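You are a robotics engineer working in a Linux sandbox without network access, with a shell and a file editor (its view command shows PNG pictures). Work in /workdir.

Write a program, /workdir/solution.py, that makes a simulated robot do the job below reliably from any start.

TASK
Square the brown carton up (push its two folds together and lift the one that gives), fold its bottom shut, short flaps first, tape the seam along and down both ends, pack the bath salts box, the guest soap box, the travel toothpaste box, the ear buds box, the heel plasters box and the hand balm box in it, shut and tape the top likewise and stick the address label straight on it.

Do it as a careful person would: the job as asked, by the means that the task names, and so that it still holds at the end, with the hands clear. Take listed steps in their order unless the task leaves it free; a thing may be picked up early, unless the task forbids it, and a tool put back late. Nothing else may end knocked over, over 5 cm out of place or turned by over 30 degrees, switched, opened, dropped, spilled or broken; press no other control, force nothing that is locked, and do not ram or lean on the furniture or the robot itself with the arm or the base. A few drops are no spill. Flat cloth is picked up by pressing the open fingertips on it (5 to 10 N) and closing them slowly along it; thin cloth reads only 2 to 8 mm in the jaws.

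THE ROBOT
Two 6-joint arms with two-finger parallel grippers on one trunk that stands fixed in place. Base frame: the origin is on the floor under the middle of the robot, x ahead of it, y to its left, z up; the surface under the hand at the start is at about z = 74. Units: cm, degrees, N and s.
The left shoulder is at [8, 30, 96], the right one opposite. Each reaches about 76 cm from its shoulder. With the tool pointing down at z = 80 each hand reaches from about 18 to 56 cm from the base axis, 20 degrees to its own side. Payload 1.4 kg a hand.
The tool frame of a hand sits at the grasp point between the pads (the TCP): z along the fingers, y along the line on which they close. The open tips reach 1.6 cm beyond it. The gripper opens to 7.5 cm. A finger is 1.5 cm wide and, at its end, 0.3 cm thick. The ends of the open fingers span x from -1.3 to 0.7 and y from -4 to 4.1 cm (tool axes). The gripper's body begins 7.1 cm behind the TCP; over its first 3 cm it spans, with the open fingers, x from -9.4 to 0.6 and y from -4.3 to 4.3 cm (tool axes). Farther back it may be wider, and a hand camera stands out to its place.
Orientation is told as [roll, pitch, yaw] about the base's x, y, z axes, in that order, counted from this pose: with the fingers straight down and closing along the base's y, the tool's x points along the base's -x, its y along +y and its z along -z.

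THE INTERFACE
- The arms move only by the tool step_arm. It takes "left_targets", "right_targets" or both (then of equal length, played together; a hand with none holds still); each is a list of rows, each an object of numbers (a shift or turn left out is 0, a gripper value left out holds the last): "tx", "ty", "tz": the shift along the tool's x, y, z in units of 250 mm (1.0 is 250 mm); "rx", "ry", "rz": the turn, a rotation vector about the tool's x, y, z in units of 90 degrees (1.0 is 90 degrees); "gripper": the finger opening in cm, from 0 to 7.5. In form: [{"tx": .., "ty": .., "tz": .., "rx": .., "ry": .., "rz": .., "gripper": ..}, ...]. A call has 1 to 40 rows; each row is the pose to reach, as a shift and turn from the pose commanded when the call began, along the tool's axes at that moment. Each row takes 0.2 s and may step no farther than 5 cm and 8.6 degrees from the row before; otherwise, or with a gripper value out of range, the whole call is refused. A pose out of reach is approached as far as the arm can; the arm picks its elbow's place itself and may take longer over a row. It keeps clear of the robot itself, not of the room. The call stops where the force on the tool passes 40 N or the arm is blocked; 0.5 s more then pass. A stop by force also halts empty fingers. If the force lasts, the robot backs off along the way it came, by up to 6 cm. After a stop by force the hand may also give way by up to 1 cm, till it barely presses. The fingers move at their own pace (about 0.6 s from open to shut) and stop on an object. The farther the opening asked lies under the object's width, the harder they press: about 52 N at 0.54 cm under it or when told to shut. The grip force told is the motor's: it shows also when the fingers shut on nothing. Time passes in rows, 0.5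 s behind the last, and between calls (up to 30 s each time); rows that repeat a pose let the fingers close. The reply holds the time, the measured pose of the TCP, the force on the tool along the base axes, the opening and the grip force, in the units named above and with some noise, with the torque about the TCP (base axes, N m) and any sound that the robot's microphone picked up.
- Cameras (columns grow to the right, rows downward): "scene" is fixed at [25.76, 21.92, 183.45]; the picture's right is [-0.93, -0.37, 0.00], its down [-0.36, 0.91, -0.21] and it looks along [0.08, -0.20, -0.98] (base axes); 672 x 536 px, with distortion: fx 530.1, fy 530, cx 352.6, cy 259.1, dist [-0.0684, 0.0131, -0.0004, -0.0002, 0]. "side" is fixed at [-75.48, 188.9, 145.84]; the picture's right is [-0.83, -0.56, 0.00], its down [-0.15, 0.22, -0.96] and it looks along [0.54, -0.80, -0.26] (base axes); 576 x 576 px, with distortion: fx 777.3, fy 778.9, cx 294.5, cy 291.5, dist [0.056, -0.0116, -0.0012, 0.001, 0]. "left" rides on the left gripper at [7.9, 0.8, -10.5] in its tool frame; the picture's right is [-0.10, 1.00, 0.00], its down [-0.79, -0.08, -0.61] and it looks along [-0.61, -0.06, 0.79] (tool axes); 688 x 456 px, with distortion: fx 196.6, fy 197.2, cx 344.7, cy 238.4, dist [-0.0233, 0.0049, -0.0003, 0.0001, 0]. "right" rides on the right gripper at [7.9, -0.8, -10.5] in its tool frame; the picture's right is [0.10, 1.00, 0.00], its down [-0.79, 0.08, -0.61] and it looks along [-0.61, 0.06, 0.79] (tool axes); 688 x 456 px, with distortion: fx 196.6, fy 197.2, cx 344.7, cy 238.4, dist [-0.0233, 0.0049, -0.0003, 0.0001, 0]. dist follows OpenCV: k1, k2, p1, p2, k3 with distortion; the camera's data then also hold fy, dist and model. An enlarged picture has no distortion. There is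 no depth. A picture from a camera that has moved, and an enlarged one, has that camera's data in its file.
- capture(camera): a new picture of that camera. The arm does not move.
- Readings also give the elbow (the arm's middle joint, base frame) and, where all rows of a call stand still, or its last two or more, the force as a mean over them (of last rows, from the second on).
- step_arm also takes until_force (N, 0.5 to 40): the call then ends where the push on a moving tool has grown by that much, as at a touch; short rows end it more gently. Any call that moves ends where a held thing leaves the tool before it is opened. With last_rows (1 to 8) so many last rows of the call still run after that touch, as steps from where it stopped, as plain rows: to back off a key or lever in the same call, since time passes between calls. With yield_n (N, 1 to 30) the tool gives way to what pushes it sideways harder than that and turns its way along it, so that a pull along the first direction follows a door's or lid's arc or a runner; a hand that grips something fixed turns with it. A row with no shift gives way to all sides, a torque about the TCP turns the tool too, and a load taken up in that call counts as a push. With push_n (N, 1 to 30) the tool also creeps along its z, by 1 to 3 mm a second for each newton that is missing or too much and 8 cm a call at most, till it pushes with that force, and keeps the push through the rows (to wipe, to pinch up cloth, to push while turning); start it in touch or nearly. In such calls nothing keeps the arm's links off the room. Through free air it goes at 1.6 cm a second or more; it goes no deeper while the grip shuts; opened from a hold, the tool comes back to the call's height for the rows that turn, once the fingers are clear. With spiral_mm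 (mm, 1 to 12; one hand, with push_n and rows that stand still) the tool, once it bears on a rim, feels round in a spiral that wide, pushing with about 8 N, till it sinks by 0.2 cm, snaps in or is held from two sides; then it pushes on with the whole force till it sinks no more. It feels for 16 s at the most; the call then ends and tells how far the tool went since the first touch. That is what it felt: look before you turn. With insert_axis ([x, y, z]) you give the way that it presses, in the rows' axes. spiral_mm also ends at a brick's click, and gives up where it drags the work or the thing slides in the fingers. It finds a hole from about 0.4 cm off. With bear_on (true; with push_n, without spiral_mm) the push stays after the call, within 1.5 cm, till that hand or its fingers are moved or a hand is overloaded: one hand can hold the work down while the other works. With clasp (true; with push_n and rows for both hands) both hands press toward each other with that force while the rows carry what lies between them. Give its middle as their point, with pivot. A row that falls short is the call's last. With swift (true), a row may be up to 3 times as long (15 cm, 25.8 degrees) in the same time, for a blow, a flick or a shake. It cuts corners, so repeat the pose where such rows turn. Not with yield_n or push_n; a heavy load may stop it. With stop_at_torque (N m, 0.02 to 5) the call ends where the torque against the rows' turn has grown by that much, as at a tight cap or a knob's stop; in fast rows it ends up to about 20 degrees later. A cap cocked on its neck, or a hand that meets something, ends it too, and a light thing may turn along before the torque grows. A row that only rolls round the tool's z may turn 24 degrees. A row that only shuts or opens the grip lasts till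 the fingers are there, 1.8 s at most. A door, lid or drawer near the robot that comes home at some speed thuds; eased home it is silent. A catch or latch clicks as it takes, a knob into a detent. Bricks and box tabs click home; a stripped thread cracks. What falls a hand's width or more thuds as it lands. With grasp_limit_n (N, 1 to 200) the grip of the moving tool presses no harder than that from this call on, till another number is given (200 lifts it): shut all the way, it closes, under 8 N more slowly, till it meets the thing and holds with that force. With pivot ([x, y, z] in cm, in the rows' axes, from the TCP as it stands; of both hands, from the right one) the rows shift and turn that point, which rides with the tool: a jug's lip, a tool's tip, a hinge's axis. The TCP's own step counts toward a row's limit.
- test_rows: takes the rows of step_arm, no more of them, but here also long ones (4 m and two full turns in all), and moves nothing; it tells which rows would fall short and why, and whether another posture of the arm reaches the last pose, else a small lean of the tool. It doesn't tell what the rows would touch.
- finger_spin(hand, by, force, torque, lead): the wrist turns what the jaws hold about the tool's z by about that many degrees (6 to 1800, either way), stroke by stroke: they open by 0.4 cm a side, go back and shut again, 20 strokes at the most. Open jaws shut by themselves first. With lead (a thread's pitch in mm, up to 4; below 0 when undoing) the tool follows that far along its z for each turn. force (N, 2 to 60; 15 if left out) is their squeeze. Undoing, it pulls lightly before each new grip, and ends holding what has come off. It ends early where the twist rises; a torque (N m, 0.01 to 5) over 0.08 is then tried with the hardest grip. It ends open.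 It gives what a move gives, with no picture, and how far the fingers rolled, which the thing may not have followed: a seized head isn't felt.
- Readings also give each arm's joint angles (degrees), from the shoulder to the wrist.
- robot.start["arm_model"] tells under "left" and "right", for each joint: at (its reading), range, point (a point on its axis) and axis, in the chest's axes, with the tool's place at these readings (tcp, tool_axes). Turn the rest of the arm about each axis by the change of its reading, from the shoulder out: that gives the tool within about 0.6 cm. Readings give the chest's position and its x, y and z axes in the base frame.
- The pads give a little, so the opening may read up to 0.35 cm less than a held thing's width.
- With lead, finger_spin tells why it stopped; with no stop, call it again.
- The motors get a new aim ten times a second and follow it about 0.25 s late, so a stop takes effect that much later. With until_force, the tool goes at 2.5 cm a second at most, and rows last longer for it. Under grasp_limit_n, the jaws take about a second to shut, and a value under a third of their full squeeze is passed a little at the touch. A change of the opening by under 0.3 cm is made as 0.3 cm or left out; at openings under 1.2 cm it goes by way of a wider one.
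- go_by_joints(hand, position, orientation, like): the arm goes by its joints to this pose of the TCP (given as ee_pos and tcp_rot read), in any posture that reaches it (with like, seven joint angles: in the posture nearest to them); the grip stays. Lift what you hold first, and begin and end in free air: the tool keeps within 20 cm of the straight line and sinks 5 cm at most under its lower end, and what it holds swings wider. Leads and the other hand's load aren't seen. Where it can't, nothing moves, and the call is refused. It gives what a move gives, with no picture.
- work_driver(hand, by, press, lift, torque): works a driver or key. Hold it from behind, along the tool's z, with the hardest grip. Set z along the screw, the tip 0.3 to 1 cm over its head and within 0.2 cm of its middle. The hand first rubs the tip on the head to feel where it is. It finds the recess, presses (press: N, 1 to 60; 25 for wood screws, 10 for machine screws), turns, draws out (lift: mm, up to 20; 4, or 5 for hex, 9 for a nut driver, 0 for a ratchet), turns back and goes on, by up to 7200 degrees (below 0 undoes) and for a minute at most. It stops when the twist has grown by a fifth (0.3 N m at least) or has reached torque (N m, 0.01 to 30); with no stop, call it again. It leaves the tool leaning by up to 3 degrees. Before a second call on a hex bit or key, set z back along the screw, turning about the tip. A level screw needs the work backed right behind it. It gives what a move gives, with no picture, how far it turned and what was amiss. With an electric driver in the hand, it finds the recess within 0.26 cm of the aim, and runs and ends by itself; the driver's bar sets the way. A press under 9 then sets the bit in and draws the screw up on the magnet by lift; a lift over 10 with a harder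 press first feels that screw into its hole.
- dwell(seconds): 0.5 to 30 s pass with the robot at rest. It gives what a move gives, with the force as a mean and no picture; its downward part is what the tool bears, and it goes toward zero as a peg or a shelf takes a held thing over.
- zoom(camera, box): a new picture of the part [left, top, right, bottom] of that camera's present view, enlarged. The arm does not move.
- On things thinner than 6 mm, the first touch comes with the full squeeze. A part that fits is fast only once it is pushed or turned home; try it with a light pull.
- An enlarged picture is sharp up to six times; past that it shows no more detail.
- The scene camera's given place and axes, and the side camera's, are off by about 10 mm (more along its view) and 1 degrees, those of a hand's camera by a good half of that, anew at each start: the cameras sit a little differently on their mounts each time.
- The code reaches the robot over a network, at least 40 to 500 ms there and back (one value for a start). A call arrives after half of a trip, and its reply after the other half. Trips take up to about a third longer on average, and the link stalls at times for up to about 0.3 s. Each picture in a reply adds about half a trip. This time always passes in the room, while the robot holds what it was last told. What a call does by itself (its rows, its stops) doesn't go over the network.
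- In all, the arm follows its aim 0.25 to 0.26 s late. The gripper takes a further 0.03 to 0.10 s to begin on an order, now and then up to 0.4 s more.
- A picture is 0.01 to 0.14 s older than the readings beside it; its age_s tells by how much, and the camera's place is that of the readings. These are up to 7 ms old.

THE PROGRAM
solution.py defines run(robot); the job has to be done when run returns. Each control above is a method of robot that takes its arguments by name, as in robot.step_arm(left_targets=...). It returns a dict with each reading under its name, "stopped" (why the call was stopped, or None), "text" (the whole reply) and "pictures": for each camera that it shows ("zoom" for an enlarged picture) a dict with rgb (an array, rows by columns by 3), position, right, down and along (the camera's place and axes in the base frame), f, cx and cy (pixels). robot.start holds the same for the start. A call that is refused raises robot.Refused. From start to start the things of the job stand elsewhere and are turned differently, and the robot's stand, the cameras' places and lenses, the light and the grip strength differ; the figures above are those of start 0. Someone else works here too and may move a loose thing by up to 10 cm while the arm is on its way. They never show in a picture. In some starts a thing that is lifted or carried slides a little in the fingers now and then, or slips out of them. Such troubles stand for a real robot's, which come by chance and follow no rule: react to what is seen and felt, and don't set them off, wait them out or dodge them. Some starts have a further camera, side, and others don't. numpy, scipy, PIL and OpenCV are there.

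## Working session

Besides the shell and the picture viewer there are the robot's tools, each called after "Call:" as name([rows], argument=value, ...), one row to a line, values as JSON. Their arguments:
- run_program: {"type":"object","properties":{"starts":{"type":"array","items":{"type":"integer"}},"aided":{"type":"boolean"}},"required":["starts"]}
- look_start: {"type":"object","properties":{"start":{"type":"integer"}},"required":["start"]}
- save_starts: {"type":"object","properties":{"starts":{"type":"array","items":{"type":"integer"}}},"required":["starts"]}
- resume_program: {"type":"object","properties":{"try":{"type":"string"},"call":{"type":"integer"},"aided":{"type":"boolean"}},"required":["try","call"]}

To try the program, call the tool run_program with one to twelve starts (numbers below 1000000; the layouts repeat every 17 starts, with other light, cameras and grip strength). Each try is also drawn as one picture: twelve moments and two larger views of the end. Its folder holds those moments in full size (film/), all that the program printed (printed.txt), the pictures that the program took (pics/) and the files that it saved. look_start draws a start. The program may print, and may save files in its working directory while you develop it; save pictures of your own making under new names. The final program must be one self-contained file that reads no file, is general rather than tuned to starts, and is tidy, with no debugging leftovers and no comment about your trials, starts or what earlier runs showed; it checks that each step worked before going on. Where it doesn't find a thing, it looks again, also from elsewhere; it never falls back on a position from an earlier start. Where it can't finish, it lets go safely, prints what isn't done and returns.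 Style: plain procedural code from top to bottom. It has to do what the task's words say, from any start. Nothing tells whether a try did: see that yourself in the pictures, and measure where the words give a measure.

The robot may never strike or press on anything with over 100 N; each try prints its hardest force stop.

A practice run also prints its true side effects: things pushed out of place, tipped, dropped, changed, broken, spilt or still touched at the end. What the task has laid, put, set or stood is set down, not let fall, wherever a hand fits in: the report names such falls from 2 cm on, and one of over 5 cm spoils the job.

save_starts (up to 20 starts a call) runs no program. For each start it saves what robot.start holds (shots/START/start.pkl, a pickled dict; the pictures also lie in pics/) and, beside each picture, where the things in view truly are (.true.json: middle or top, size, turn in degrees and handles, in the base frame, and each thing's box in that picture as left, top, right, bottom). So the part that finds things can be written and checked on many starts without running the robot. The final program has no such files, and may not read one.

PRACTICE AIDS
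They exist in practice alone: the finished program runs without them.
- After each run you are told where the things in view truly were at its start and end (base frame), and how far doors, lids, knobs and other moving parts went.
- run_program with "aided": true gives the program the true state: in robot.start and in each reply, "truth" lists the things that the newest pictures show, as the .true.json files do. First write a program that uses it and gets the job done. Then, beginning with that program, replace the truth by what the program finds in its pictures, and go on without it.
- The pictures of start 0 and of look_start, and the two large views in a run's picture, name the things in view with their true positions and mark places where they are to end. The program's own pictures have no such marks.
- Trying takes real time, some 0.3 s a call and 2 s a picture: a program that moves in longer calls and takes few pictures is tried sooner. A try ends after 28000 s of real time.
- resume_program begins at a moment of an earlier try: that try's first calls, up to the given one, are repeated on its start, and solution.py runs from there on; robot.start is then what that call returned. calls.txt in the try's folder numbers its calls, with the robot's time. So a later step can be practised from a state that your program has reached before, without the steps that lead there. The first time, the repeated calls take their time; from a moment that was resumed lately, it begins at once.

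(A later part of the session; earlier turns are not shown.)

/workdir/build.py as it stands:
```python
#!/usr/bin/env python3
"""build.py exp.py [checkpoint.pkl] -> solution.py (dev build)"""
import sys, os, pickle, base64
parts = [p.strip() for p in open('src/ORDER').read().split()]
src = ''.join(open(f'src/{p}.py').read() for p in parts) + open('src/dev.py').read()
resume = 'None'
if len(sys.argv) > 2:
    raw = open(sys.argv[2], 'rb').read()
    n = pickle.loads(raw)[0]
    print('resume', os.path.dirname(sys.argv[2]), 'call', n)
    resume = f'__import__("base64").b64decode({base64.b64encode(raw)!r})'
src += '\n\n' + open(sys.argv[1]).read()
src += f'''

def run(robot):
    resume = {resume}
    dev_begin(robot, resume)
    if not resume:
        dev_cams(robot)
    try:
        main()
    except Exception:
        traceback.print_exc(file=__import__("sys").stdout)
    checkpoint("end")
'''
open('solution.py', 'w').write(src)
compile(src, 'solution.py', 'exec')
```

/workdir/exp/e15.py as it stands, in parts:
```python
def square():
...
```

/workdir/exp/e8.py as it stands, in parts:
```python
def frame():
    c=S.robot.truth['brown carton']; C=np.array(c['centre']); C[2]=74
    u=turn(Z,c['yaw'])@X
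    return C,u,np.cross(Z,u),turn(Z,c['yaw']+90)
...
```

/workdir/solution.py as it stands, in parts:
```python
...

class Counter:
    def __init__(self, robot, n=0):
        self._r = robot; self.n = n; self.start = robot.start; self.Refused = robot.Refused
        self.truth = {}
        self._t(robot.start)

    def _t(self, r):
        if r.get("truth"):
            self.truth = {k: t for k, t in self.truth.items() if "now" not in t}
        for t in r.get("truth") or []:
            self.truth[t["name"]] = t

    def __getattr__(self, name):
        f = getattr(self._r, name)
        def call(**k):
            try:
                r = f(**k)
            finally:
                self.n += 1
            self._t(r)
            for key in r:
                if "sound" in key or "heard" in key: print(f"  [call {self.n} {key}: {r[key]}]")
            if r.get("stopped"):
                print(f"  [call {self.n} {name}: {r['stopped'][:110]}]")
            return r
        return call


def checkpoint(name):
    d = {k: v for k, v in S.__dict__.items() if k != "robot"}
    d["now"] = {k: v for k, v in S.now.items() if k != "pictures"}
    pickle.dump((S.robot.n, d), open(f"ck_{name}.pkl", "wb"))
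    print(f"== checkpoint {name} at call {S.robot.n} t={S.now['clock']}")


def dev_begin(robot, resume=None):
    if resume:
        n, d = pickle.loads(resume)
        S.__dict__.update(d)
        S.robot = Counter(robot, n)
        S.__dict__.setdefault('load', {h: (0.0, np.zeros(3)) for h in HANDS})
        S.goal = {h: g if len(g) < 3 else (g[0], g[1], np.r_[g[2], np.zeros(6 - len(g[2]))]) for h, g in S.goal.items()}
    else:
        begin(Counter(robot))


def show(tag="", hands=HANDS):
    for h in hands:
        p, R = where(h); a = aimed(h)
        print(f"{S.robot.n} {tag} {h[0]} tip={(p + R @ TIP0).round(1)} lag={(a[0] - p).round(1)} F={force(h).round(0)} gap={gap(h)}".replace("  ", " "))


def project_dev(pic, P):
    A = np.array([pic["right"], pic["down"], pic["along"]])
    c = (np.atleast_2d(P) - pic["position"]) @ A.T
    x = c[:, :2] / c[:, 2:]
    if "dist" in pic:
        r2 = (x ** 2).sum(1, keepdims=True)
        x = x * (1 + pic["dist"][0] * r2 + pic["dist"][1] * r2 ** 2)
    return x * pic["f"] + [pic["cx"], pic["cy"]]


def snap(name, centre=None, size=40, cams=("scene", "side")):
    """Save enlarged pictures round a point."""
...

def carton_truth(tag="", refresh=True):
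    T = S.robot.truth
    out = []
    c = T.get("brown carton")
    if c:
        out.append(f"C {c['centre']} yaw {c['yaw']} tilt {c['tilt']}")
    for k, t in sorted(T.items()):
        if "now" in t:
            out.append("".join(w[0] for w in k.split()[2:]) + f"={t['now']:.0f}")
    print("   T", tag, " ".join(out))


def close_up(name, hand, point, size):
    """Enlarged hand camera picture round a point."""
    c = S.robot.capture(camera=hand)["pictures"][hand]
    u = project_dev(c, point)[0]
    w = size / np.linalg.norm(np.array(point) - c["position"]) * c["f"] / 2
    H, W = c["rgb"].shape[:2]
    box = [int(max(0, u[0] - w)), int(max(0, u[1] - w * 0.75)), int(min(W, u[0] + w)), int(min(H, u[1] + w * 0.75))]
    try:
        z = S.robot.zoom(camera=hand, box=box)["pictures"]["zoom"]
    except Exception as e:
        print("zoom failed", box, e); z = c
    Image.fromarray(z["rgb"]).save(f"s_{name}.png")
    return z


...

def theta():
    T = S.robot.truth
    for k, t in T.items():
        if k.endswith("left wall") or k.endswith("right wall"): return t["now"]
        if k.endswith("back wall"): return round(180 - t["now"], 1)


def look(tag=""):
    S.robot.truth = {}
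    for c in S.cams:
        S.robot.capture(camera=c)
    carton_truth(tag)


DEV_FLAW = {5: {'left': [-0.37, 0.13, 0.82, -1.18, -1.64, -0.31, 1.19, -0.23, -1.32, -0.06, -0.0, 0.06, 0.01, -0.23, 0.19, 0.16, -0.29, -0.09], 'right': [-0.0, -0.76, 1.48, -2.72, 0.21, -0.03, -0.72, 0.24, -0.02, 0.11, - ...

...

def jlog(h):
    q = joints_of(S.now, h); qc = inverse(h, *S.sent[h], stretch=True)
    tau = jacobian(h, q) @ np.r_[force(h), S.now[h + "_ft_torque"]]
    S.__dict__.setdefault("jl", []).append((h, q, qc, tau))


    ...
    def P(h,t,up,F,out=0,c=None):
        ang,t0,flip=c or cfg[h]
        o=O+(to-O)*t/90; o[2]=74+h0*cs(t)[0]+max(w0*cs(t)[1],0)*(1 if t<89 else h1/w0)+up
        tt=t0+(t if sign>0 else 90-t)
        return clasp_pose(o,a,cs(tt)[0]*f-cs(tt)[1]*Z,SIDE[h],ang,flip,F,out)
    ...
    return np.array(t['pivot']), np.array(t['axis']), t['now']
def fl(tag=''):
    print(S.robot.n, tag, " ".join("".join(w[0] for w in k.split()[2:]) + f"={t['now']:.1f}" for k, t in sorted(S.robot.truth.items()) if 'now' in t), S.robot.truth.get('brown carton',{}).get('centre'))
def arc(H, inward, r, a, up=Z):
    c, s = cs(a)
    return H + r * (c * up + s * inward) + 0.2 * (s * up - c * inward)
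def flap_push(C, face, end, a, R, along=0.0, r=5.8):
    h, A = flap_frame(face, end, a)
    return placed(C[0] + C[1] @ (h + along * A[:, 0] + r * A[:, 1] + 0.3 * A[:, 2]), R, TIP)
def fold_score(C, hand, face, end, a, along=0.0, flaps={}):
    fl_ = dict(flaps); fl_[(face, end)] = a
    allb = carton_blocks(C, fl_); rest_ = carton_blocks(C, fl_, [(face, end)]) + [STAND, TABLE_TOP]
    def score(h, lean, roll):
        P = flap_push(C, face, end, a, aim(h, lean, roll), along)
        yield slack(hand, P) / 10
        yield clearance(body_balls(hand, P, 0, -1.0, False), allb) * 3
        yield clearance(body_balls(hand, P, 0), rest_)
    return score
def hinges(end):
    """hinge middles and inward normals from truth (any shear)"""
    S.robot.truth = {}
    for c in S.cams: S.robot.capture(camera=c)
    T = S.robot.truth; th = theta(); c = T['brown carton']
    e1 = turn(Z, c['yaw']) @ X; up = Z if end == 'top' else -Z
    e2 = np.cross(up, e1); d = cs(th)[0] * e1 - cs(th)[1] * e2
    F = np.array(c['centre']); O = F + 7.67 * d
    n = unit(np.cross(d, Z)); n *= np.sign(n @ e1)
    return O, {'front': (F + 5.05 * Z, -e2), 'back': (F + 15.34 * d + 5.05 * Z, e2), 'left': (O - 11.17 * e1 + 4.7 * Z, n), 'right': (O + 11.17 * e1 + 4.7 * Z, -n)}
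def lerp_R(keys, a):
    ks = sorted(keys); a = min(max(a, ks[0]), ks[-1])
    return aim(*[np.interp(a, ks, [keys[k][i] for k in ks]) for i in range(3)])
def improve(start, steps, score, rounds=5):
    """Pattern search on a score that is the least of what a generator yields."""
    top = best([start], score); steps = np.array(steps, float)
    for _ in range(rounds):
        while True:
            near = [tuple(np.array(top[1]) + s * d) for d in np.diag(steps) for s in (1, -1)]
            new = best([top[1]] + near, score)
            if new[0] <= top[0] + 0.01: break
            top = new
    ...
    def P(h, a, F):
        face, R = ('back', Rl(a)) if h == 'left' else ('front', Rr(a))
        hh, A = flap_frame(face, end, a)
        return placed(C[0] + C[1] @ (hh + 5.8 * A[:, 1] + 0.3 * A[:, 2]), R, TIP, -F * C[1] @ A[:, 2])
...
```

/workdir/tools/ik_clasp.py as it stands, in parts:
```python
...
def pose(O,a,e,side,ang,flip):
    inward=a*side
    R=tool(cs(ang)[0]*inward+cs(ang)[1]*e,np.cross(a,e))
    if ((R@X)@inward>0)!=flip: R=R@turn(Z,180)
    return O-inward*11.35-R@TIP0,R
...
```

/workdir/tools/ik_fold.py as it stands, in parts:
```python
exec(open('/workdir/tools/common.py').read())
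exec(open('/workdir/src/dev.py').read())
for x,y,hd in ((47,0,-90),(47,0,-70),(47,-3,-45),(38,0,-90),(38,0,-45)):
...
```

```bash
cd /workdir && mkdir -p old && cp -r src old/src1 && cat > src/kin.py <<'E'
import itertools
import math

import cv2
import numpy as np
from scipy import ndimage
from scipy.optimize import least_squares
from scipy.spatial.transform import Rotation

# ---------------------------------------------------------------- geometry and the arms' kinematics
# A pose is a pair of place and axes. Most functions take one value or a whole array of them.

HANDS = ("left", "right")
SIDE = {"left": 1.0, "right": -1.0}
TABLE = 74.0
X, Y, Z = np.eye(3)
TOOL_DOWN = np.diag([-1.0, 1.0, -1.0])
WRIST_TO_TCP = np.array([4.4, 0.0, 16.635])
JOINT_LOW = np.array([-140.0, -88.0, 22.0, -88.0, -88.0, -118.0])
JOINT_HIGH = np.array([140.0, 118.0, 175.0, 88.0, 88.0, 118.0])
JOINT_STIFFNESS = np.array([80.0, 80.0, 80.0, 11.0, 11.0, 11.0])
JOINT_LAG = np.array([0.24, 0.55, 0.55, 0.5, 0.45, 0.4])


def vec(*parts):
    return np.stack(np.broadcast_arrays(*parts), -1).astype(float)


def norm(v):
    return np.linalg.norm(v, axis=-1)


def unit(v):
    return v / norm(v)[..., None]


def apply(R, v):
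    return (R @ v[..., None])[..., 0]


def transposed(R):
    return np.swapaxes(R, -1, -2)


def cos_sin(degrees):
    return np.cos(np.radians(degrees)), np.sin(np.radians(degrees))


def toward(heading):
    return vec(*cos_sin(heading), 0)


def heading_of(direction):
    return np.degrees(np.arctan2(direction[..., 1], direction[..., 0]))


def wrap(degrees, period=360.0):
    return (degrees + period / 2) % period - period / 2


def turn(axis, degrees):
    x, y, z = axis / math.sqrt(axis @ axis)
    K = np.array([[0, -z, y], [z, 0, -x], [-y, x, 0]])
    angle = np.radians(degrees)[..., None, None]
    return np.eye(3) + np.sin(angle) * K + (1 - np.cos(angle)) * (K @ K)


def rotvec(R):
    return Rotation.from_matrix(R).as_rotvec()


def from_rotvec(v):
    return Rotation.from_rotvec(v).as_matrix()


def angle_between(A, B):
    return np.degrees(np.arccos(np.clip(((A * B).sum((-1, -2)) - 1) / 2, -1, 1)))


def axes_of(x, y, z):
    return np.stack(np.broadcast_arrays(x, y, z), -1)


def compose(a, b):
    """Pose b, given in the frame of pose a."""
    return a[0] + apply(a[1], b[0]), a[1] @ b[1]


def invert(a):
    return -apply(transposed(a[1]), a[0]), transposed(a[1])


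def point_of(pose, point):
    return pose[0] + apply(pose[1], point)


def shifted(pose, by):
    return (pose[0] + by, *pose[1:])


def grid(*ranges):
    """One array for each range, which together hold all their combinations."""
    return [part.ravel().astype(float) for part in np.meshgrid(*ranges)]


def pick(pose, k):
    return tuple(part[k] for part in pose)


def rpy(roll, pitch, yaw):
    return turn(Z, yaw) @ turn(Y, pitch) @ turn(X, roll) @ TOOL_DOWN


def tool(along, closing):
    """Tool axes with the fingers along one direction and closing along the other."""
    z = unit(along)
    y = unit(closing - z * (z * closing).sum(-1, keepdims=True))
    return axes_of(np.cross(y, z), y, z)


def aim(heading, lean, roll=0.0):
    """Tool axes leaning from straight down toward a heading, rolled about the fingers."""
    return turn(Z, heading) @ turn(Y, -lean) @ TOOL_DOWN @ turn(Z, roll)


def arm_base(hand):
    return np.array([6.0, 30.0 * SIDE[hand], 96.0])


def arm_chain(hand, q):
    """Places of shoulder, elbow, bend of the forearm, wrist, wrist centre and TCP, and the tool's axes."""
    q = np.moveaxis(q, -1, 0)
    A = turn(Z, q[0])
    fore, last = A @ turn(Y, q[1] + q[2] - 90), A @ turn(Y, q[1] + q[2] + q[3] - 180)
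    shoulder = arm_base(hand) + A @ (2.0 * X)
    elbow = shoulder + A @ turn(Y, q[1]) @ (26.4 * Z)
    wrist = elbow + fore @ (24.5 * X + 6.0 * Z)
    centre = wrist - last @ (7.4 * Z)
    R = last @ turn(X, -q[4]) @ turn(Z, -q[5]) @ TOOL_DOWN
    return [shoulder, elbow, elbow + fore @ (6.0 * X + 6.0 * Z), wrist, centre, centre + R @ WRIST_TO_TCP], R


def forward(hand, q):
    points, R = arm_chain(hand, q)
    return points[-1], R


def inverse(hand, p, R):
    """Joint angles for a pose of the TCP; the stretched arm's where it is too far."""
    c = p - R @ WRIST_TO_TCP - arm_base(hand)
    heading = heading_of(c)
    M = turn(Z, -heading) @ R @ TOOL_DOWN
    pitch = np.arctan2(M[..., 0, 2], M[..., 2, 2])
    swing = np.arcsin(np.clip(M[..., 1, 2], -1, 1))
    roll = np.arctan2(-M[..., 1, 0], M[..., 1, 1])
    r = norm(c[..., :2]) - 2.0 + 7.4 * np.sin(pitch)
    h = c[..., 2] + 7.4 * np.cos(pitch)
    upper, fore = 26.4, math.hypot(24.5, 6.0)
    bend = np.arccos(np.clip((r * r + h * h - upper ** 2 - fore ** 2) / (2 * upper * fore), -1, 1))
    lift = np.arctan2(r, h) - np.arctan2(fore * np.sin(bend), upper + fore * np.cos(bend))
    elbow = bend + math.atan2(6.0, 24.5)
    return np.degrees(vec(np.radians(heading), lift, elbow, pitch + math.pi - lift - elbow, swing, roll))


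def jacobian(hand, q):
    """Rows for the six joints: the TCP's way (m) and turn for a radian of each."""
    (shoulder, elbow, _, wrist, centre, p), R = arm_chain(hand, q)
    A = turn(Z, q[0])
    axes = np.array([Z, A @ Y, A @ Y, A @ Y, -A @ turn(Y, q[1] + q[2] + q[3] - 180) @ X, R @ Z])
    return np.hstack([np.cross(axes, p - np.array([arm_base(hand), shoulder, elbow, wrist, centre, centre])) / 100, axes])
E
cat > src/motion.py <<'E'


# ---------------------------------------------------------------- moving the arms

class State:
    """What the program knows: the robot, its last readings and what has been measured."""


S = State()


class Trouble(Exception):
    """A step did not work."""


def begin(robot):
    S.robot = robot
    S.now = robot.start
    S.flaw = {hand: np.zeros(18) for hand in HANDS}
    S.sent = {hand: read_pose(hand) for hand in HANDS}
    S.lead = {hand: np.zeros(6) for hand in HANDS}
    S.goal, S.load, S.carried, S.pose, S.blocks = {}, {}, {}, {}, {}


def other(hand):
    return HANDS[hand == "left"]


def read_pose(hand):
    return np.array(S.now[hand + "_ee_pos"], float), rpy(*S.now[hand + "_tcp_rot"])


def pose_at(hand, q, flaw=None):
    """Where the tool truly is at these joint readings.

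    A flaw holds six joint offsets, the camera mount's shift and turn, and the arm base's."""
    flaw = S.flaw[hand] if flaw is None else flaw
    p, R = forward(hand, q + flaw[:6])
    tilt = from_rotvec(np.radians(flaw[15:18]))
    return arm_base(hand) + flaw[12:15] + (p - arm_base(hand)) @ tilt.T, tilt @ R


def joints_at(hand, pose):
    """The joint readings that put the tool truly at this pose."""
    flaw = S.flaw[hand]
    tilt = from_rotvec(np.radians(flaw[15:18]))
    p = arm_base(hand) + (pose[0] - arm_base(hand) - flaw[12:15]) @ tilt
    return inverse(hand, p, tilt.T @ pose[1]) - flaw[:6]


def wrench(push, lever):
    return np.r_[push, np.cross(lever, push) / 100]


def placed(point, R, offset, push=np.zeros(3)):
    """The pose that puts a point riding with the tool at a place, where it exerts a force."""
    return point - R @ offset, R, wrench(push, R @ offset)


def pushing(pose, push):
    return pose[0], pose[1], wrench(push, np.zeros(3))


def joints_to_send(hand, pose):
    """The joint angles to ask for a true pose; its third part, if any, is a force and torque to exert there."""
    q = joints_at(hand, pose)
    effort = pose[2] if len(pose) > 2 else np.zeros(6)
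    if hand in S.load:
        weight, centre = S.load[hand]
        effort = effort + wrench(weight * Z, pose[1] @ centre)
    return q + np.degrees(jacobian(hand, q) @ effort / JOINT_STIFFNESS)


def joint_slack(q):
    """Degrees left before the nearest joint's end; below zero where a pose is out of reach."""
    return np.minimum(q - JOINT_LOW, JOINT_HIGH - q).min(-1)


def slack(hand, pose):
    return joint_slack(joints_at(hand, pose))


def where(hand):
    return pose_at(hand, inverse(hand, *read_pose(hand)))


def aimed(hand):
    return S.goal.get(hand) or pose_at(hand, inverse(hand, *S.sent[hand]))


def gap(hand):
    return S.now[hand + "_finger_gap"]


def force(hand):
    return np.array(S.now[hand + "_ft_force"], float)


def between(a, b, t):
    """The pose a fraction t of the way from pose a to pose b."""
    push = sum(share * pose[2] for share, pose in ((1 - t, a), (t, b)) if len(pose) > 2)
    return a[0] + t * (b[0] - a[0]), a[1] @ from_rotvec(t * rotvec(a[1].T @ b[1])), push + np.zeros(6)


def rows_between(pairs, step, swing):
    """How many rows it takes to get from the first to the second pose of all these pairs."""
    count = max(max(norm(b[0] - a[0]) / step, angle_between(a[1], b[1]) / swing) for a, b in pairs)
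    return max(1, math.ceil(count - 1e-6))


def as_row(origin, pose):
    shift = origin[1].T @ (pose[0] - origin[0]) / 25.0
    spin = rotvec(origin[1].T @ pose[1]) / (math.pi / 2)
    return dict(zip(("tx", "ty", "tz", "rx", "ry", "rz"), map(float, (*shift, *spin))))


def move(left=None, right=None, step=2.0, swing=6.0, grip=None, hold=0, **options):
    """Lead the hands through lists of true poses; true if nothing stopped them.

    Each joint's aim runs ahead by what its friction would hold it back."""
    paths = {hand: path for hand, path in (("left", left), ("right", right)) if path}
    if any(slack(hand, pose) < -4 for hand, path in paths.items() for pose in path):
        raise Trouble("a place is out of reach")
    last = {hand: aimed(hand) for hand in paths}
    joints = {hand: joints_to_send(hand, last[hand]) for hand in paths}
    rows = []
    for k in range(max(len(path) for path in paths.values())):
        goal = {hand: path[min(k, len(path) - 1)] for hand, path in paths.items()}
        count = rows_between([(forward(h, joints[h]), forward(h, joints_to_send(h, goal[h]))) for h in paths], step, swing)
        for i in range(count):
            rows.append({})
            for hand in paths:
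                q = joints_to_send(hand, between(last[hand], goal[hand], (i + 1) / count))
                S.lead[hand] = np.clip(S.lead[hand] + 2 * (q - joints[hand]), -JOINT_LAG, JOINT_LAG)
                joints[hand], rows[-1][hand] = q, forward(hand, q + S.lead[hand])
        last = goal
    S.goal.update(last)
    return play(rows + rows[-1:] * hold, grip, **options)


def play(rows, grip=None, **options):
    """Send rows of poses, as the motors read them, in as few calls as they allow."""
    hands, queue = list(rows[0]), []
    for before, row in zip([S.sent] + rows, rows):
        count = rows_between([(before[hand], row[hand]) for hand in hands], 4.8, 8.3)
        queue += [{hand: between(before[hand], row[hand], (i + 1) / count)[:2] for hand in hands} for i in range(count)]
    while queue:
        part = list(itertools.takewhile(lambda row: all(angle_between(S.sent[h][1], row[h][1]) < 150 for h in hands), queue[:40]))
        queue = queue[len(part):]
        call = {hand + "_targets": [as_row(S.sent[hand], row[hand]) for row in part] for hand in hands}
        for hand, opening in (grip or {}).items():
            call[hand + "_targets"][0]["gripper"] = float(opening)
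        S.now = S.robot.step_arm(**call, **options)
        if S.now["stopped"]:
            for hand in hands:
                S.sent[hand] = nearest_on([S.sent[hand]] + [row[hand] for row in part], read_pose(hand))
                S.goal.pop(hand, None)
            return False
        S.sent.update(part[-1])
    return True


def nearest_on(path, pose):
    """The pose on a path that lies nearest to the given one."""
    options = [between(a, b, t)[:2] for a, b in zip(path, path[1:]) for t in np.linspace(0, 1, 11)]
    return min(options, key=lambda o: norm(o[0] - pose[0]) + 0.1 * angle_between(o[1], pose[1]))


def fingers(rows=4, **openings):
    options = {key: openings.pop(key) for key in list(openings) if key not in HANDS}
    return play([{hand: S.sent[hand] for hand in openings}] * rows, openings, **options)


def rest(seconds=0.5):
    S.now = S.robot.dwell(seconds=seconds)


def settle(tolerance=0.15, **goals):
    """Make up for what the soft joints fall short of these poses, in free air."""
    for _ in range(3):
        paths = {}
        for hand, goal in goals.items():
            p, R = where(hand)
            if norm(goal[0] - p) > tolerance or angle_between(goal[1], R) > 6 * tolerance:
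                sent = aimed(hand)
                paths[hand] = [(sent[0] + 0.7 * (goal[0] - p), from_rotvec(0.7 * rotvec(goal[1] @ R.T)) @ sent[1])]
        if not paths:
            return
        move(**paths)
E
cat > src/shapes.py <<'E'


# ---------------------------------------------------------------- shapes and clearance

# Balls (x, y, z, radius) in the tool frame that cover a finger, y from its inner face, and the rest of the hand.
FINGER = np.array([
    (0.25, 0.15, 1.3, 0.3), (-0.6, 0.15, 1.3, 0.3), (0.2, 0.3, 0.2, 0.4), (-0.7, 0.3, 0.2, 0.4), (-1.6, 0.3, 0.2, 0.4),
    (0.1, 0.5, -1.2, 0.5), (-1.3, 0.5, -1.2, 0.5), (-2.7, 0.5, -1.2, 0.5), (-0.1, 0.8, -2.7, 0.75),
    (-2.0, 0.8, -2.7, 0.75), (-3.8, 0.8, -2.7, 0.75), (-0.3, 1.2, -4.3, 1.0), (-2.6, 1.2, -4.3, 1.0),
    (-4.9, 1.2, -4.3, 1.0), (-0.4, 1.7, -6.2, 1.1), (-2.5, 1.7, -6.2, 1.1), (-4.6, 1.7, -6.2, 1.1),
    (-6.6, 1.7, -6.0, 1.1), (-8.6, 1.7, -6.5, 1.1)])
PALM = np.array(
    [(x, y, -8.3, 1.3) for x in (-8.3, -5.7, -3.1, -0.5) for y in (-3.3, -1.1, 1.1, 3.3)]
    + [(-4.4, 0, -11.5, 3.0), (-4.4, 0, -14.5, 3.0), (-8.2, 0, -10.4, 1.8), (-4.4, 0, -18.0, 4.2)]
    + [(x, 0, -12.6, 0.8) for x in (-0.5, 1.0, 2.5, 4.0, 5.5, 7.0)] + [(8.5, 0, -12.1, 2.0)])
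TIP = vec(-0.2, 0, 1.6)


def moved(balls, pose):
    centres = pose[0][..., None, :] + balls[:, :3] @ transposed(pose[1])
    return np.concatenate([centres, np.broadcast_to(balls[:, 3:], centres.shape[:-1] + (1,))], -1)


def hand_balls(opening, behind=9.0):
    """Balls of the hand in its own frame, with only those of the fingers that lie behind a given z."""
    finger = FINGER[FINGER[:, 2] < behind] + (0, opening / 2, 0, 0)
    return np.vstack([finger, finger * (1, -1, 1, 1), PALM])


def arm_balls(hand, q):
    (shoulder, elbow, bend, wrist, centre, _), _ = arm_chain(hand, q)
    links = ((0.8 * shoulder + 0.2 * elbow, elbow, 4, 4.3), (bend, wrist, 5, 3.8), (wrist, centre, 2, 3.8))
    centres = np.stack([a + (b - a) * (k + 1) / n for a, b, n, _ in links for k in range(n)], -2)
    radii = np.array([[r] for _, _, n, r in links for _ in range(n)])
    return np.concatenate([centres, np.broadcast_to(radii, centres.shape[:-1] + (1,))], -1)


def body_balls(hand, pose, local):
    """Balls of the whole arm, from those that ride with its tool."""
    return np.concatenate([moved(local, pose), arm_balls(hand, joints_at(hand, pose))], -2)


def block(centre, half, R=np.eye(3)):
    return np.asarray(centre, float), R, np.asarray(half, float)


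def blocks_at(pose, blocks):
    return [(*compose(pose, one), one[2]) for one in blocks]


def clearance(balls, blocks):
    """The least distance between some balls and some blocks."""
    least = np.full(balls.shape[:-2], 99.0)
    points = balls[..., :3].reshape(-1, 3)
    low, high = points.min(0, initial=999), points.max(0, initial=-999)
    for centre, R, half in blocks:
        if (abs(centre - (low + high) / 2) < abs(R) @ half + (high - low) / 2 + 9).all():
            x, y, z = abs(R.T @ (points - centre).T) - half[:, None]
            outside = np.sqrt(np.maximum(x, 0) ** 2 + np.maximum(y, 0) ** 2 + np.maximum(z, 0) ** 2)
            distance = outside + np.minimum(np.maximum(x, np.maximum(y, z)), 0)
            least = np.minimum(least, (distance.reshape(balls.shape[:-1]) - balls[..., 3]).min(-1))
    return least


def apart(a, b):
    """The least distance between two sets of balls."""
    p, q = a[..., :3], b[..., :3]
    squares = (p * p).sum(-1)[..., None] + (q * q).sum(-1)[..., None, :] - 2 * p @ transposed(q)
    return (np.sqrt(np.maximum(squares, 0)) - a[..., 3:] - b[..., None, :, 3]).min((-1, -2))


TABLE_TOP = block((70, 0, TABLE - 5), (55, 90, 5))
STAND = block((0, 0, 86.3), (18.5, 42.5, 3.2))

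# The carton's frame: x to its right wall, y to its front wall, z to its top. Its shear is 90 when square.
WALL = 0.35
LONG, WIDE, HIGH = 11.35, 7.85, 5.05
FLAP = 7.55
SHORT_FACES, LONG_FACES = ("left", "right"), ("back", "front")
ENDS = {"top": 1.0, "bottom": -1.0}


def wall_frame(face, shear=90.0):
    """A wall's middle and its outward normal in the carton's frame."""
    c, s = cos_sin(shear)
    sign = 1.0 if face in ("right", "front") else -1.0
    if face in SHORT_FACES:
        return sign * (LONG - WALL / 2) * X, sign * vec(s, c, 0)
    return sign * (WIDE - WALL / 2) * vec(-c, s, 0), sign * Y


def flap_frame(face, end, angle, shear=90.0):
    """A flap's pose in the carton's frame: x along its hinge, y to its free edge, z out of its outer face."""
    middle, out = wall_frame(face, shear)
    up = ENDS[end] * Z
    c, s = cos_sin(angle)
    edge, normal = c * up - s * out, c * out + s * up
    return middle + up * (HIGH - WALL * (face in SHORT_FACES)), axes_of(np.cross(edge, normal), edge, normal)


def flap_block(face, end, angle, shear=90.0):
    hinge, axes = flap_frame(face, end, angle, shear)
    return block(hinge + axes[:, 1] * FLAP / 2, (7.2 if face in SHORT_FACES else 10.7, FLAP / 2, WALL / 2), axes)


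def carton_parts(flaps, shear=90.0):
    """Blocks of the walls and of each flap; flaps maps (face, end) to an angle from the wall's line."""
    parts = {"walls": []}
    for face in SHORT_FACES + LONG_FACES:
        middle, out = wall_frame(face, shear)
        half = (WIDE, HIGH - WALL, WALL / 2) if face in SHORT_FACES else (LONG, HIGH, WALL / 2)
        parts["walls"].append(block(middle, half, axes_of(np.cross(Z, out), Z, out)))
        for end in ENDS:
            parts[face, end] = [flap_block(face, end, flaps.get((face, end), 0.0), shear)]
    return parts


CARTON_PARTS = tuple(carton_parts({}))


def note_carton(pose, shear=90.0):
    S.pose["carton"], S.shear = pose[:2], shear
    for name, blocks in carton_parts(S.flaps, shear).items():
        S.blocks[name] = blocks_at(pose, blocks)


def standing(x, y, heading, end):
    """The carton's pose when it stands with this end up: on its open top flaps, or on its shut bottom."""
    along, top = toward(heading), ENDS[end] * Z
    return vec(x, y, TABLE + HIGH + (WALL / 2 if end == "top" else FLAP)), axes_of(along, np.cross(top, along), top)
E
cat > src/plan.py <<'E'


# ---------------------------------------------------------------- planning

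PARK = {hand: (vec(15, 58 * SIDE[hand], 100), aim(70 * SIDE[hand], 30)) for hand in HANDS}
JOINT_SWEEP = np.array([1.0, 1.0, 0.8, 0.45, 0.35, 0.25])


def orientations():
    """Tool axes spread evenly over all that do not point upward."""
    rings = [(heading, lean) for lean in range(0, 85, 12)
             for heading in np.linspace(0, 360, 1 + int(30 * cos_sin(lean)[1]), endpoint=False)]
    return np.array([aim(heading, lean, heading + np.arange(0, 360, 15.0)) for heading, lean in rings]).reshape(-1, 3, 3)


ORIENTATIONS = orientations()


def room(*without):
    """The blocks of everything that stands about, but for the things named."""
    return [TABLE_TOP, STAND] + [one for name, blocks in S.blocks.items() if name not in without for one in blocks]


def riding(hand, opening=None):
    """The balls of a hand and of what it carries, in its own frame."""
    return np.vstack([hand_balls(gap(hand) if opening is None else opening), S.carried.get(hand, np.zeros((0, 4)))])


def margin(hand, pose, local, blocks, neighbour=None):
    """How much room poses leave: to the joints' ends (a cm for six degrees), to blocks and to other balls."""
    result = np.array(slack(hand, pose) / 6)
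    fine = result > 0
    if fine.any():
        balls = body_balls(hand, [np.broadcast_to(pose[0], fine.shape + (3,))[fine],
                                  np.broadcast_to(pose[1], fine.shape + (3, 3))[fine]], local)
        free = clearance(balls, blocks)
        if neighbour is not None:
            free = np.minimum(free, apart(balls, neighbour) - 1.0)
        result[fine] = np.minimum(result[fine], free)
    return np.where(fine, result, result - 5)


def smoothest(hand, stages):
    """From options (poses and their margins) for each stage of a move, the series that has room and turns least."""
    cost, last, trail = None, None, []
    for poses, margins in stages:
        own = np.maximum(2.0 - margins, 0) ** 2 + 20 * np.maximum(0.3 - margins, 0)
        kept = np.argsort(own)[:1500]
        q = joints_at(hand, pick(poses, kept))[:, 3:] / 30
        before = None
        if last is None:
            cost = own[kept]
        else:
            way = (q * q).sum(1)[:, None] + (last * last).sum(1) - 2 * q @ last.T
            total = cost + way + way ** 2
            before = total.argmin(1)
            cost = total.min(1) + own[kept]
        trail.append((kept, before))
        last = q
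    k, chosen = cost.argmin(), []
    for kept, before in reversed(trail):
        chosen.insert(0, kept[k])
        k = None if before is None else before[k]
    return [pick(poses, k) for (poses, _), k in zip(stages, chosen)], min(m[k] for (_, m), k in zip(stages, chosen))


def route(a, b, clear):
    """Joint angles that lead from a to b through free air."""
    def passable(p, q):
        return clear(np.linspace(p, q, 2 + int(abs((q - p) * JOINT_SWEEP).sum() / 2.5))[1:]).all()

    def link(tree, q):
        ranked = sorted(tree, key=lambda path: abs(np.diff(path + [q], axis=0) * JOINT_SWEEP).sum())
        return next((path + [q] for path in ranked[:6] if passable(path[-1], q)), None)

    if passable(a, b):
        return [b]
    rng = np.random.default_rng(0)
    trees = [[[a]], [[b]]]
    for spread in (5, 8, 12, 16, 20, 25, 25, 25):
        samples = a + (b - a) * rng.uniform(-0.1, 1.1, (80, 1)) + rng.normal(0, spread, (80, 6)) / np.sqrt(JOINT_SWEEP)
        samples = np.clip(samples, JOINT_LOW + 4, JOINT_HIGH - 4)
        for q in samples[clear(samples)]:
            links = [link(tree, q) for tree in trees]
            if all(links):
                return links[0][1:] + links[1][-2::-1]
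            for tree, path in zip(trees, links):
                tree += [path] if path else []
    raise Trouble("the arm finds no free way")


def go(hand, pose, without=(), wanted=2.0):
    """Go to a pose by the joints, keeping clear of the room and of the other arm."""
    if slack(hand, pose) < -2:
        raise Trouble("a place is out of reach")
    blocks, local = room(*without), riding(hand)
    neighbour = body_balls(other(hand), where(other(hand)), riding(other(hand)))
    ends = np.array([joints_at(hand, aimed(hand)), joints_at(hand, pose)])

    def distance(q):
        balls = body_balls(hand, pose_at(hand, q), local)
        return np.minimum(clearance(balls, blocks), apart(balls, neighbour) - 1.0)

    def clear(q):
        near_ends = at_ends + 0.04 * abs((q[:, None] - ends) * JOINT_SWEEP).sum(-1)
        return distance(q) >= np.minimum(wanted, near_ends.min(1))

    at_ends = distance(ends) - 0.3
    corners = [ends[0]] + route(*ends, clear)
    path = [pose_at(hand, q) for a, b in zip(corners, corners[1:]) for q in np.linspace(a, b, 2 + int(abs(b - a).max() / 4))[1:]]
    if not move(**{hand: path[:-1] + [pose]}, step=4.0, swing=7.5):
        raise Trouble("the arm met something on its way")


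def park(*hands):
    for hand in hands:
        go(hand, PARK[hand])


def lift(by, *hands, step=2.0):
    return move(**{hand: [shifted(aimed(hand)[:2], by)] for hand in hands}, step=step)
E
cat > src/dev.py <<'E'


# ---------------------------------------------------------------- DEV harness
import pickle, os, traceback, time
from PIL import Image
np.set_printoptions(precision=2, suppress=True, linewidth=200, legacy="1.25")
cs = cos_sin
E
python3 - <<'E'
o=open('/workdir/old/src1/dev.py').read()
def part(a,b): return o[o.index(a):o.index(b)]
s=open('/workdir/src/dev.py').read()
s+='\n\n'+part('class Counter','def dev_begin')
s+='''def dev_begin(robot, resume=None):
    if resume:
        n, d = pickle.loads(resume)
        S.__dict__.update(d)
        S.robot = Counter(robot, n)
        for k in ('carried', 'pose', 'blocks', 'flaps'): S.__dict__.setdefault(k, {})
        S.__dict__.setdefault('lead', {h: np.zeros(6) for h in HANDS})
        S.load = {h: l for h, l in S.__dict__.get('load', {}).items() if l[0]}
    else:
        begin(Counter(robot)); S.flaps = {}


def show(tag="", hands=HANDS):
    for h in hands:
        p, R = where(h); a = aimed(h)
        print(f"{S.robot.n} {tag} {h[0]} tip={(p + R @ TIP).round(1)} lag={(a[0] - p).round(1)} F={force(h).round(0)} gap={gap(h)}".replace("  ", " "))


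'''
s+=part('def project_dev','def carton_truth')+part('def close_up','TIP0 =')+part('def theta','def look(')+part('DEV_FLAW =','def jlog')
s+='''def fl(tag=''):
    c = S.robot.truth.get('brown carton', {})
    print(S.robot.n, tag, " ".join("".join(w[0] for w in k.split()[2:]) + f"={t['now']:.0f}" for k, t in sorted(S.robot.truth.items()) if 'now' in t and abs(t['now']) > 0.7), c.get('centre'), c.get('yaw'), c.get('tilt'))


def true_carton(refresh=True, tag=None):
    if refresh:
        S.robot.truth = {}
        for c in list(S.cams) + (list(HANDS) if refresh == 2 else []): S.robot.capture(camera=c)
    T = S.robot.truth; A = []; B = []; th = theta() or S.shear
    if 'brown carton' in T: A.append(wall_frame('front', th)[0]); B.append(T['brown carton']['centre'])
    for w in SHORT_FACES + LONG_FACES:
        if f'brown carton {w} wall' in T: A.append(wall_frame(w, th)[0]); B.append(T[f'brown carton {w} wall']['centre'])
        for e in ENDS:
            t = T.get(f'brown carton {w} {e} flap')
            if t: A.append(flap_frame(w, e, 0, th)[0]); B.append(t['pivot']); S.flaps[w, e] = t['now']
    A = np.array(A); B = np.array(B)
    R = Rotation.align_vectors(B - B.mean(0), A - A.mean(0))[0].as_matrix()
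    O = B.mean(0) - R @ A.mean(0)
    note_carton((O, R), th)
    if tag is not None:
        print(f"{S.robot.n} C {tag} O={O.round(1)} hd={heading_of(R[:, 0]):.0f} e3={R[:,2].round(2)} th={th:.0f} err={abs(A @ R.T + O - B).max():.1f} " +
              " ".join(k[0][0] + k[1][0] + f"={a:.0f}" for k, a in sorted(S.flaps.items()) if abs(a) > 0.7))
    return O, R


def true_things():
    for name, t in S.robot.truth.items():
        if name.endswith(' box'):
            S.pose[name] = np.array(t['centre']), turn(Z, t['yaw']); S.blocks[name] = blocks_at(S.pose[name], [block((0, 0, 0), np.array(t['size']) / 2)])
        if name == 'address label':
            S.pose['label'] = np.array(t['centre']), turn(Z, t['yaw']); S.blocks['feeder'] = blocks_at(S.pose['label'], [block((0, 1.5, -3.75), (7, 8, 3.9))])


def desc(hand, P):
    z = P[1][:, 2]
    return f"(hd {heading_of(z):.0f} lean {np.degrees(np.arccos(-z[2])):.0f} q {joints_at(hand, P)[3:].round(0)})"
'''
open('/workdir/src/dev.py','w').write(s)
E
cat > tmp/t.py <<'E'
exec(open('/workdir/tools/common.py').read())
import time
S.load={};S.blocks={};S.pose={};S.flaps={};S.carried={}
q=np.array([[10,20,90,30,10,40.],[5,10,80,20,-30,-70]])
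p,R=forward('left',q); print(inverse('left',p,R), inverse('left',p[0],R[0]), len(ORIENTATIONS))
note_carton(standing(44,0,-55,'bottom'))
t=time.time(); m=margin('left',(vec(40,8,97)-ORIENTATIONS@TIP,ORIENTATIONS),hand_balls(0),room()); print(time.time()-t,(m>0).sum(),(m>-5).sum())
print(margin('left',PARK['left'],hand_balls(0),room()))
E
python3 tmp/t.py
```

```text
[[ 10.  20.  90.  30.  10.  40.]
 [  5.  10.  80.  20. -30. -70.]] [10. 20. 90. 30. 10. 40.] 3528
0.05014920234680176 226 1050
6.462562095013639
```

```bash
cd /workdir && cat > src/fold.py <<'E'


# ---------------------------------------------------------------- folding flaps

TIP_BALL = vec(-0.2, 0, 1.1)


def flap_pose(face, end, angle):
    return compose(S.pose["carton"], flap_frame(face, end, angle, S.shear))


def flap_spot(face, end, angle, reach, along=0.0):
    """Where the middle of the fingertips lies when they touch a flap's outer face, and that face's normal."""
    pose = flap_pose(face, end, angle)
    return point_of(pose, vec(along, reach, 0.6 + WALL / 2)), pose[1][:, 2]


def flap_pushes(hand, face, end, angles, reach, rivals):
    """Poses in which the shut fingers lead a flap through these angles, clear of a rival's balls at each."""
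    stages = []
    for angle, rival in zip(angles, rivals):
        spot, normal = flap_spot(face, end, angle, reach)
        R = ORIENTATIONS[ORIENTATIONS[:, :, 2] @ normal < -0.25]
        poses = spot - R @ TIP_BALL, R
        flap = blocks_at(S.pose["carton"], [flap_block(face, end, angle, S.shear)])
        blocks = room((face, end), (facing(face), end)) + blocks_at(S.pose["carton"], [flap_block(facing(face), end, angle, S.shear)])
        stages.append((poses, np.minimum(margin(hand, poses, hand_balls(0, 1.0), blocks, rival),
                                         3 * clearance(moved(hand_balls(0, -1.0), poses), flap))))
    return smoothest(hand, stages)


def facing(face):
    pair = SHORT_FACES if face in SHORT_FACES else LONG_FACES
    return pair[face == pair[0]]


def faces_for_hands(pair):
    """The face of a pair that lies on each hand's side."""
    left = max(pair, key=lambda face: (S.pose["carton"][1] @ wall_frame(face)[1])[1])
    return {"left": left, "right": facing(left)}


def plan_folds(pair, end, angles, reach):
    """For each hand the poses that fold its flap of a pair, and the least margin."""
    faces = faces_for_hands(pair)
    away = unit(S.pose["carton"][1] @ wall_frame(faces["right"])[1] + 1.5 * Z)
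    rivals = [np.array([(*(flap_spot(faces["right"], end, angle, reach)[0] + d * away), d / 3) for d in (1, 4, 8, 12)])
              for angle in angles]
    paths, margins = {}, {}
    for hand in ("left", "right", "left"):
        paths[hand], margins[hand] = flap_pushes(hand, faces[hand], end, angles, reach, rivals)
        rivals = [body_balls(hand, pose, hand_balls(0, 1.0)) for pose in paths[hand]]
    return paths, min(margins.values())


def fold_pair(pair, end, angles, forces, reach, seconds):
    """Push two facing flaps in together, so that the light carton stays, and hold them till their creases give."""
    faces = faces_for_hands(pair)
    paths, least = plan_folds(pair, end, angles, reach)
    print("fold", pair, least.round(1), *[desc(h, paths[h][k]) for h in HANDS for k in (0, -1)])
    fingers(left=0, right=0)
    for hand in HANDS:
        go(hand, shifted(paths[hand][0], 4 * Z))
    strokes = {hand: [placed(point_of(pose, TIP_BALL), pose[1], TIP_BALL, -push * flap_spot(faces[hand], end, angle, reach)[1])
                      for pose, angle, push in zip(paths[hand], angles, forces)] for hand in HANDS}
    move(**{hand: strokes[hand][:1] for hand in HANDS})
    for k in range(1, len(angles)):
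        move(**{hand: strokes[hand][k:k + 1] for hand in HANDS}, step=1.0); fl(angles[k])
    show(); snap("f" + pair[0], S.pose["carton"][0] + 3 * Z, 50)
    rest(seconds); fl("held")
    back = [k for k, angle in enumerate(angles) if angle > angles[-1] - 85][::-1]
    move(**{hand: [paths[hand][k] for k in back] + [shifted(paths[hand][back[-1]], 4 * Z)] for hand in HANDS}, step=1.5); fl("back")
E
echo "kin motion shapes plan fold" > src/ORDER
cat > tmp/t.py <<'E'
exec(open('/workdir/tools/common.py').read())
import time
S.load={};S.blocks={};S.pose={};S.flaps={};S.carried={}
def desc(hand, P):
    z = P[1][:, 2]
    return f"({heading_of(z):.0f} {np.degrees(np.arccos(-z[2])):.0f} q{joints_at(hand, P)[5]:.0f})"
for end in ENDS:
  for x,y,hd in ((47.6,0.4,-86),(44,0,-55),(38,0,-55),(50,0,-55),(44,8,-55),(44,-8,-55),(44,0,-35)):
    S.flaps={} if end=='bottom' else {(f,'bottom'):90 for f in SHORT_FACES+LONG_FACES}
    note_carton(standing(x,y,hd,end)); t=time.time()
    p,m=plan_folds(SHORT_FACES,end,(-20,0,30,60,90,120,148),5.0)
    S.flaps.update({(f,end):90 for f in SHORT_FACES}); note_carton(standing(x,y,hd,end))
    p2,m2=plan_folds(LONG_FACES,end,(-20,0,25,50,70,92),5.5)
    print(end,x,y,hd,m.round(1),*[desc(h,p[h][k]) for h in HANDS for k in (0,-1)],'|',m2.round(1),*[desc(h,p2[h][k]) for h in HANDS for k in (0,-1)],round(time.time()-t,1))
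E
python3 tmp/t.py
```

```text
top 47.6 0.4 -86 -0.2 (-63 48 q-17) (-28 24 q2) (78 48 q12) (28 24 q-15) | -7.8 (-112 72 q-9) (-94 48 q-25) (14 60 q9) (14 60 q2) 2.2
top 44 0 -55 -0.4 (-47 48 q-55) (0 24 q-22) (83 60 q-13) (0 24 q1) | 1.5 (-97 60 q43) (-94 48 q29) (47 48 q-75) (47 48 q-76) 2.3
top 38 0 -55 -0.4 (-55 60 q20) (-51 12 q18) (83 60 q-12) (51 12 q1) | 1.9 (-99 72 q59) (-97 60 q52) (47 48 q-67) (47 48 q-71) 2.6
top 50 0 -55 -0.4 (-47 48 q-52) (0 24 q-17) (83 60 q-14) (0 24 q-2) | 1.7 (-87 72 q-56) (-78 48 q-43) (47 48 q-80) (47 48 q-80) 2.2
top 44 8 -55 -0.4 (-63 48 q-33) (-51 12 q20) (83 60 q1) (51 12 q5) | 1.7 (-87 72 q-31) (-78 48 q-33) (47 48 q-68) (47 48 q-70) 2.4
top 44 -8 -55 -0.1 (-83 60 q73) (-111 24 q64) (83 60 q-32) (55 24 q-54) | 2.1 (-99 72 q10) (-94 48 q4) (47 48 q-86) (47 48 q-84) 2.3
top 44 0 -35 0.6 (-47 48 q74) (-51 12 q6) (87 72 q-32) (83 24 q-61) | 1.7 (-83 60 q7) (-83 60 q-7) (47 48 q58) (47 48 q64) 2.4
bottom 47.6 0.4 -86 -0.2 (-63 48 q-17) (-28 24 q2) (78 48 q12) (28 24 q-15) | -8.9 (-112 72 q33) (-97 60 q73) (16 48 q-42) (16 48 q-50) 1.9
bottom 44 0 -55 -0.1 (-87 72 q79) (-111 24 q74) (83 60 q-13) (55 24 q-44) | 1.7 (-87 72 q-58) (-78 48 q-46) (47 48 q-75) (47 48 q-76) 2.0
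bottom 38 0 -55 -0.1 (-28 60 q-47) (0 24 q-42) (83 60 q-12) (55 24 q-41) | 1.9 (-99 72 q59) (-97 60 q52) (47 48 q-67) (47 48 q-71) 2.1
bottom 50 0 -55 -0.4 (-47 48 q-52) (0 24 q-17) (74 72 q2) (0 24 q-2) | 1.7 (-87 72 q-71) (-78 48 q-43) (47 48 q-80) (47 48 q-80) 1.7
bottom 44 8 -55 -0.7 (-63 48 q-33) (-51 12 q20) (83 60 q1) (28 24 q7) | 1.7 (-87 72 q-31) (-78 48 q-33) (47 48 q-68) (47 48 q-70) 1.8
bottom 44 -8 -55 -0.1 (-83 60 q73) (-111 24 q64) (83 60 q-32) (55 24 q-54) | 1.9 (-99 72 q38) (-94 48 q32) (47 48 q-86) (47 48 q-84) 1.9
bottom 44 0 -35 0.6 (-37 72 q6) (-51 12 q-7) (87 72 q-32) (83 24 q-61) | 1.7 (-83 60 q7) (-83 60 q-7) (47 48 q58) (47 48 q64) 2.2
```

```bash
cd /workdir && cat >> src/fold.py <<'E'


def pinches(depth, alongs=(0.0,)):
    """Ways to pinch a flap, in its own frame: anywhere along it, slanted within its plane and either way round."""
    along, slant, flip = grid(alongs, range(-60, 61, 6), (1, -1))
    c, s = cos_sin(slant)
    return vec(along, FLAP - depth, 0), tool(vec(s, -c, 0), vec(0, 0, flip))


def carry_by_short_flaps(end, target):
    """Pinch both short flaps, set the carton down at a pose and pull it square."""
    faces = faces_for_hands(SHORT_FACES)
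    start, grips, paths = S.pose["carton"], pinches(1.3), {}
    for hand in HANDS:
        flaps = [compose(pose, flap_frame(faces[hand], end, 0, shear)) for pose, shear in ((start, S.shear), (target, 97.0))]
        own = [one for name, blocks in carton_parts(S.flaps).items() if name != (faces[hand], end) for one in blocks]
        margins = np.minimum(margin(hand, compose(flaps[0], grips), hand_balls(5), room((faces[hand], end))),
                             margin(hand, compose(flaps[1], grips), hand_balls(3), room(*CARTON_PARTS) + blocks_at(target, own)))
        k = np.argmax(np.minimum(margins, 2.5) - abs(grips[1][:, 0, 2]))
        paths[hand] = [compose(flap, pick(grips, k)) for flap in flaps]
        print(hand, margins[k].round(1), desc(hand, paths[hand][0]))
    for hand in HANDS:
        go(hand, shifted(paths[hand][0], 5 * Z))
    fingers(left=5, right=5)
    move(**{hand: paths[hand][:1] for hand in HANDS}, step=1.0)
    fingers(5, left=0, right=0); fl("pinched")
    ways = [between(paths["left"][0], paths["left"][1], t) for t in (0.25, 0.5, 0.75)]
    flaps = lambda hand, t: compose(between(start, target, t), flap_frame(faces[hand], end, 0, S.shear + t * (97 - S.shear)))
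    grip = {hand: compose(invert(flaps(hand, 0)), paths[hand][0]) for hand in HANDS}
    move(**{hand: [shifted(compose(flaps(hand, t), grip[hand]), 0.5 * Z) for t in (0.1, 0.3, 0.5, 0.7, 0.9)] + paths[hand][1:] for hand in HANDS}, step=1.0, hold=2)
    fl("carried"); show()
    fingers(left=4, right=4)
    lift(5 * Z, *HANDS)
    note_carton(target)
E
cat > exp/e28.py <<'E'
def main():
    true_carton(tag='start'); true_things()
    carry_by_short_flaps('bottom', standing(44,-2,-55,'bottom')); true_carton(tag='placed'); checkpoint('placed')
    fold_pair(SHORT_FACES,'bottom',(-20,0,30,60,90,120,148),(0,1,4,6,6,6,5),5.0,20); true_carton(tag='short'); checkpoint('short')
    fold_pair(LONG_FACES,'bottom',(-20,0,25,50,70,92),(0,1,5,7,7,8),5.5,20); true_carton(tag='long')
    snap('z',S.pose['carton'][0],50)
E
python3 build.py exp/e28.py runs/031_start5/ck_stands.pkl
```

```text
resume runs/031_start5 call 51
```

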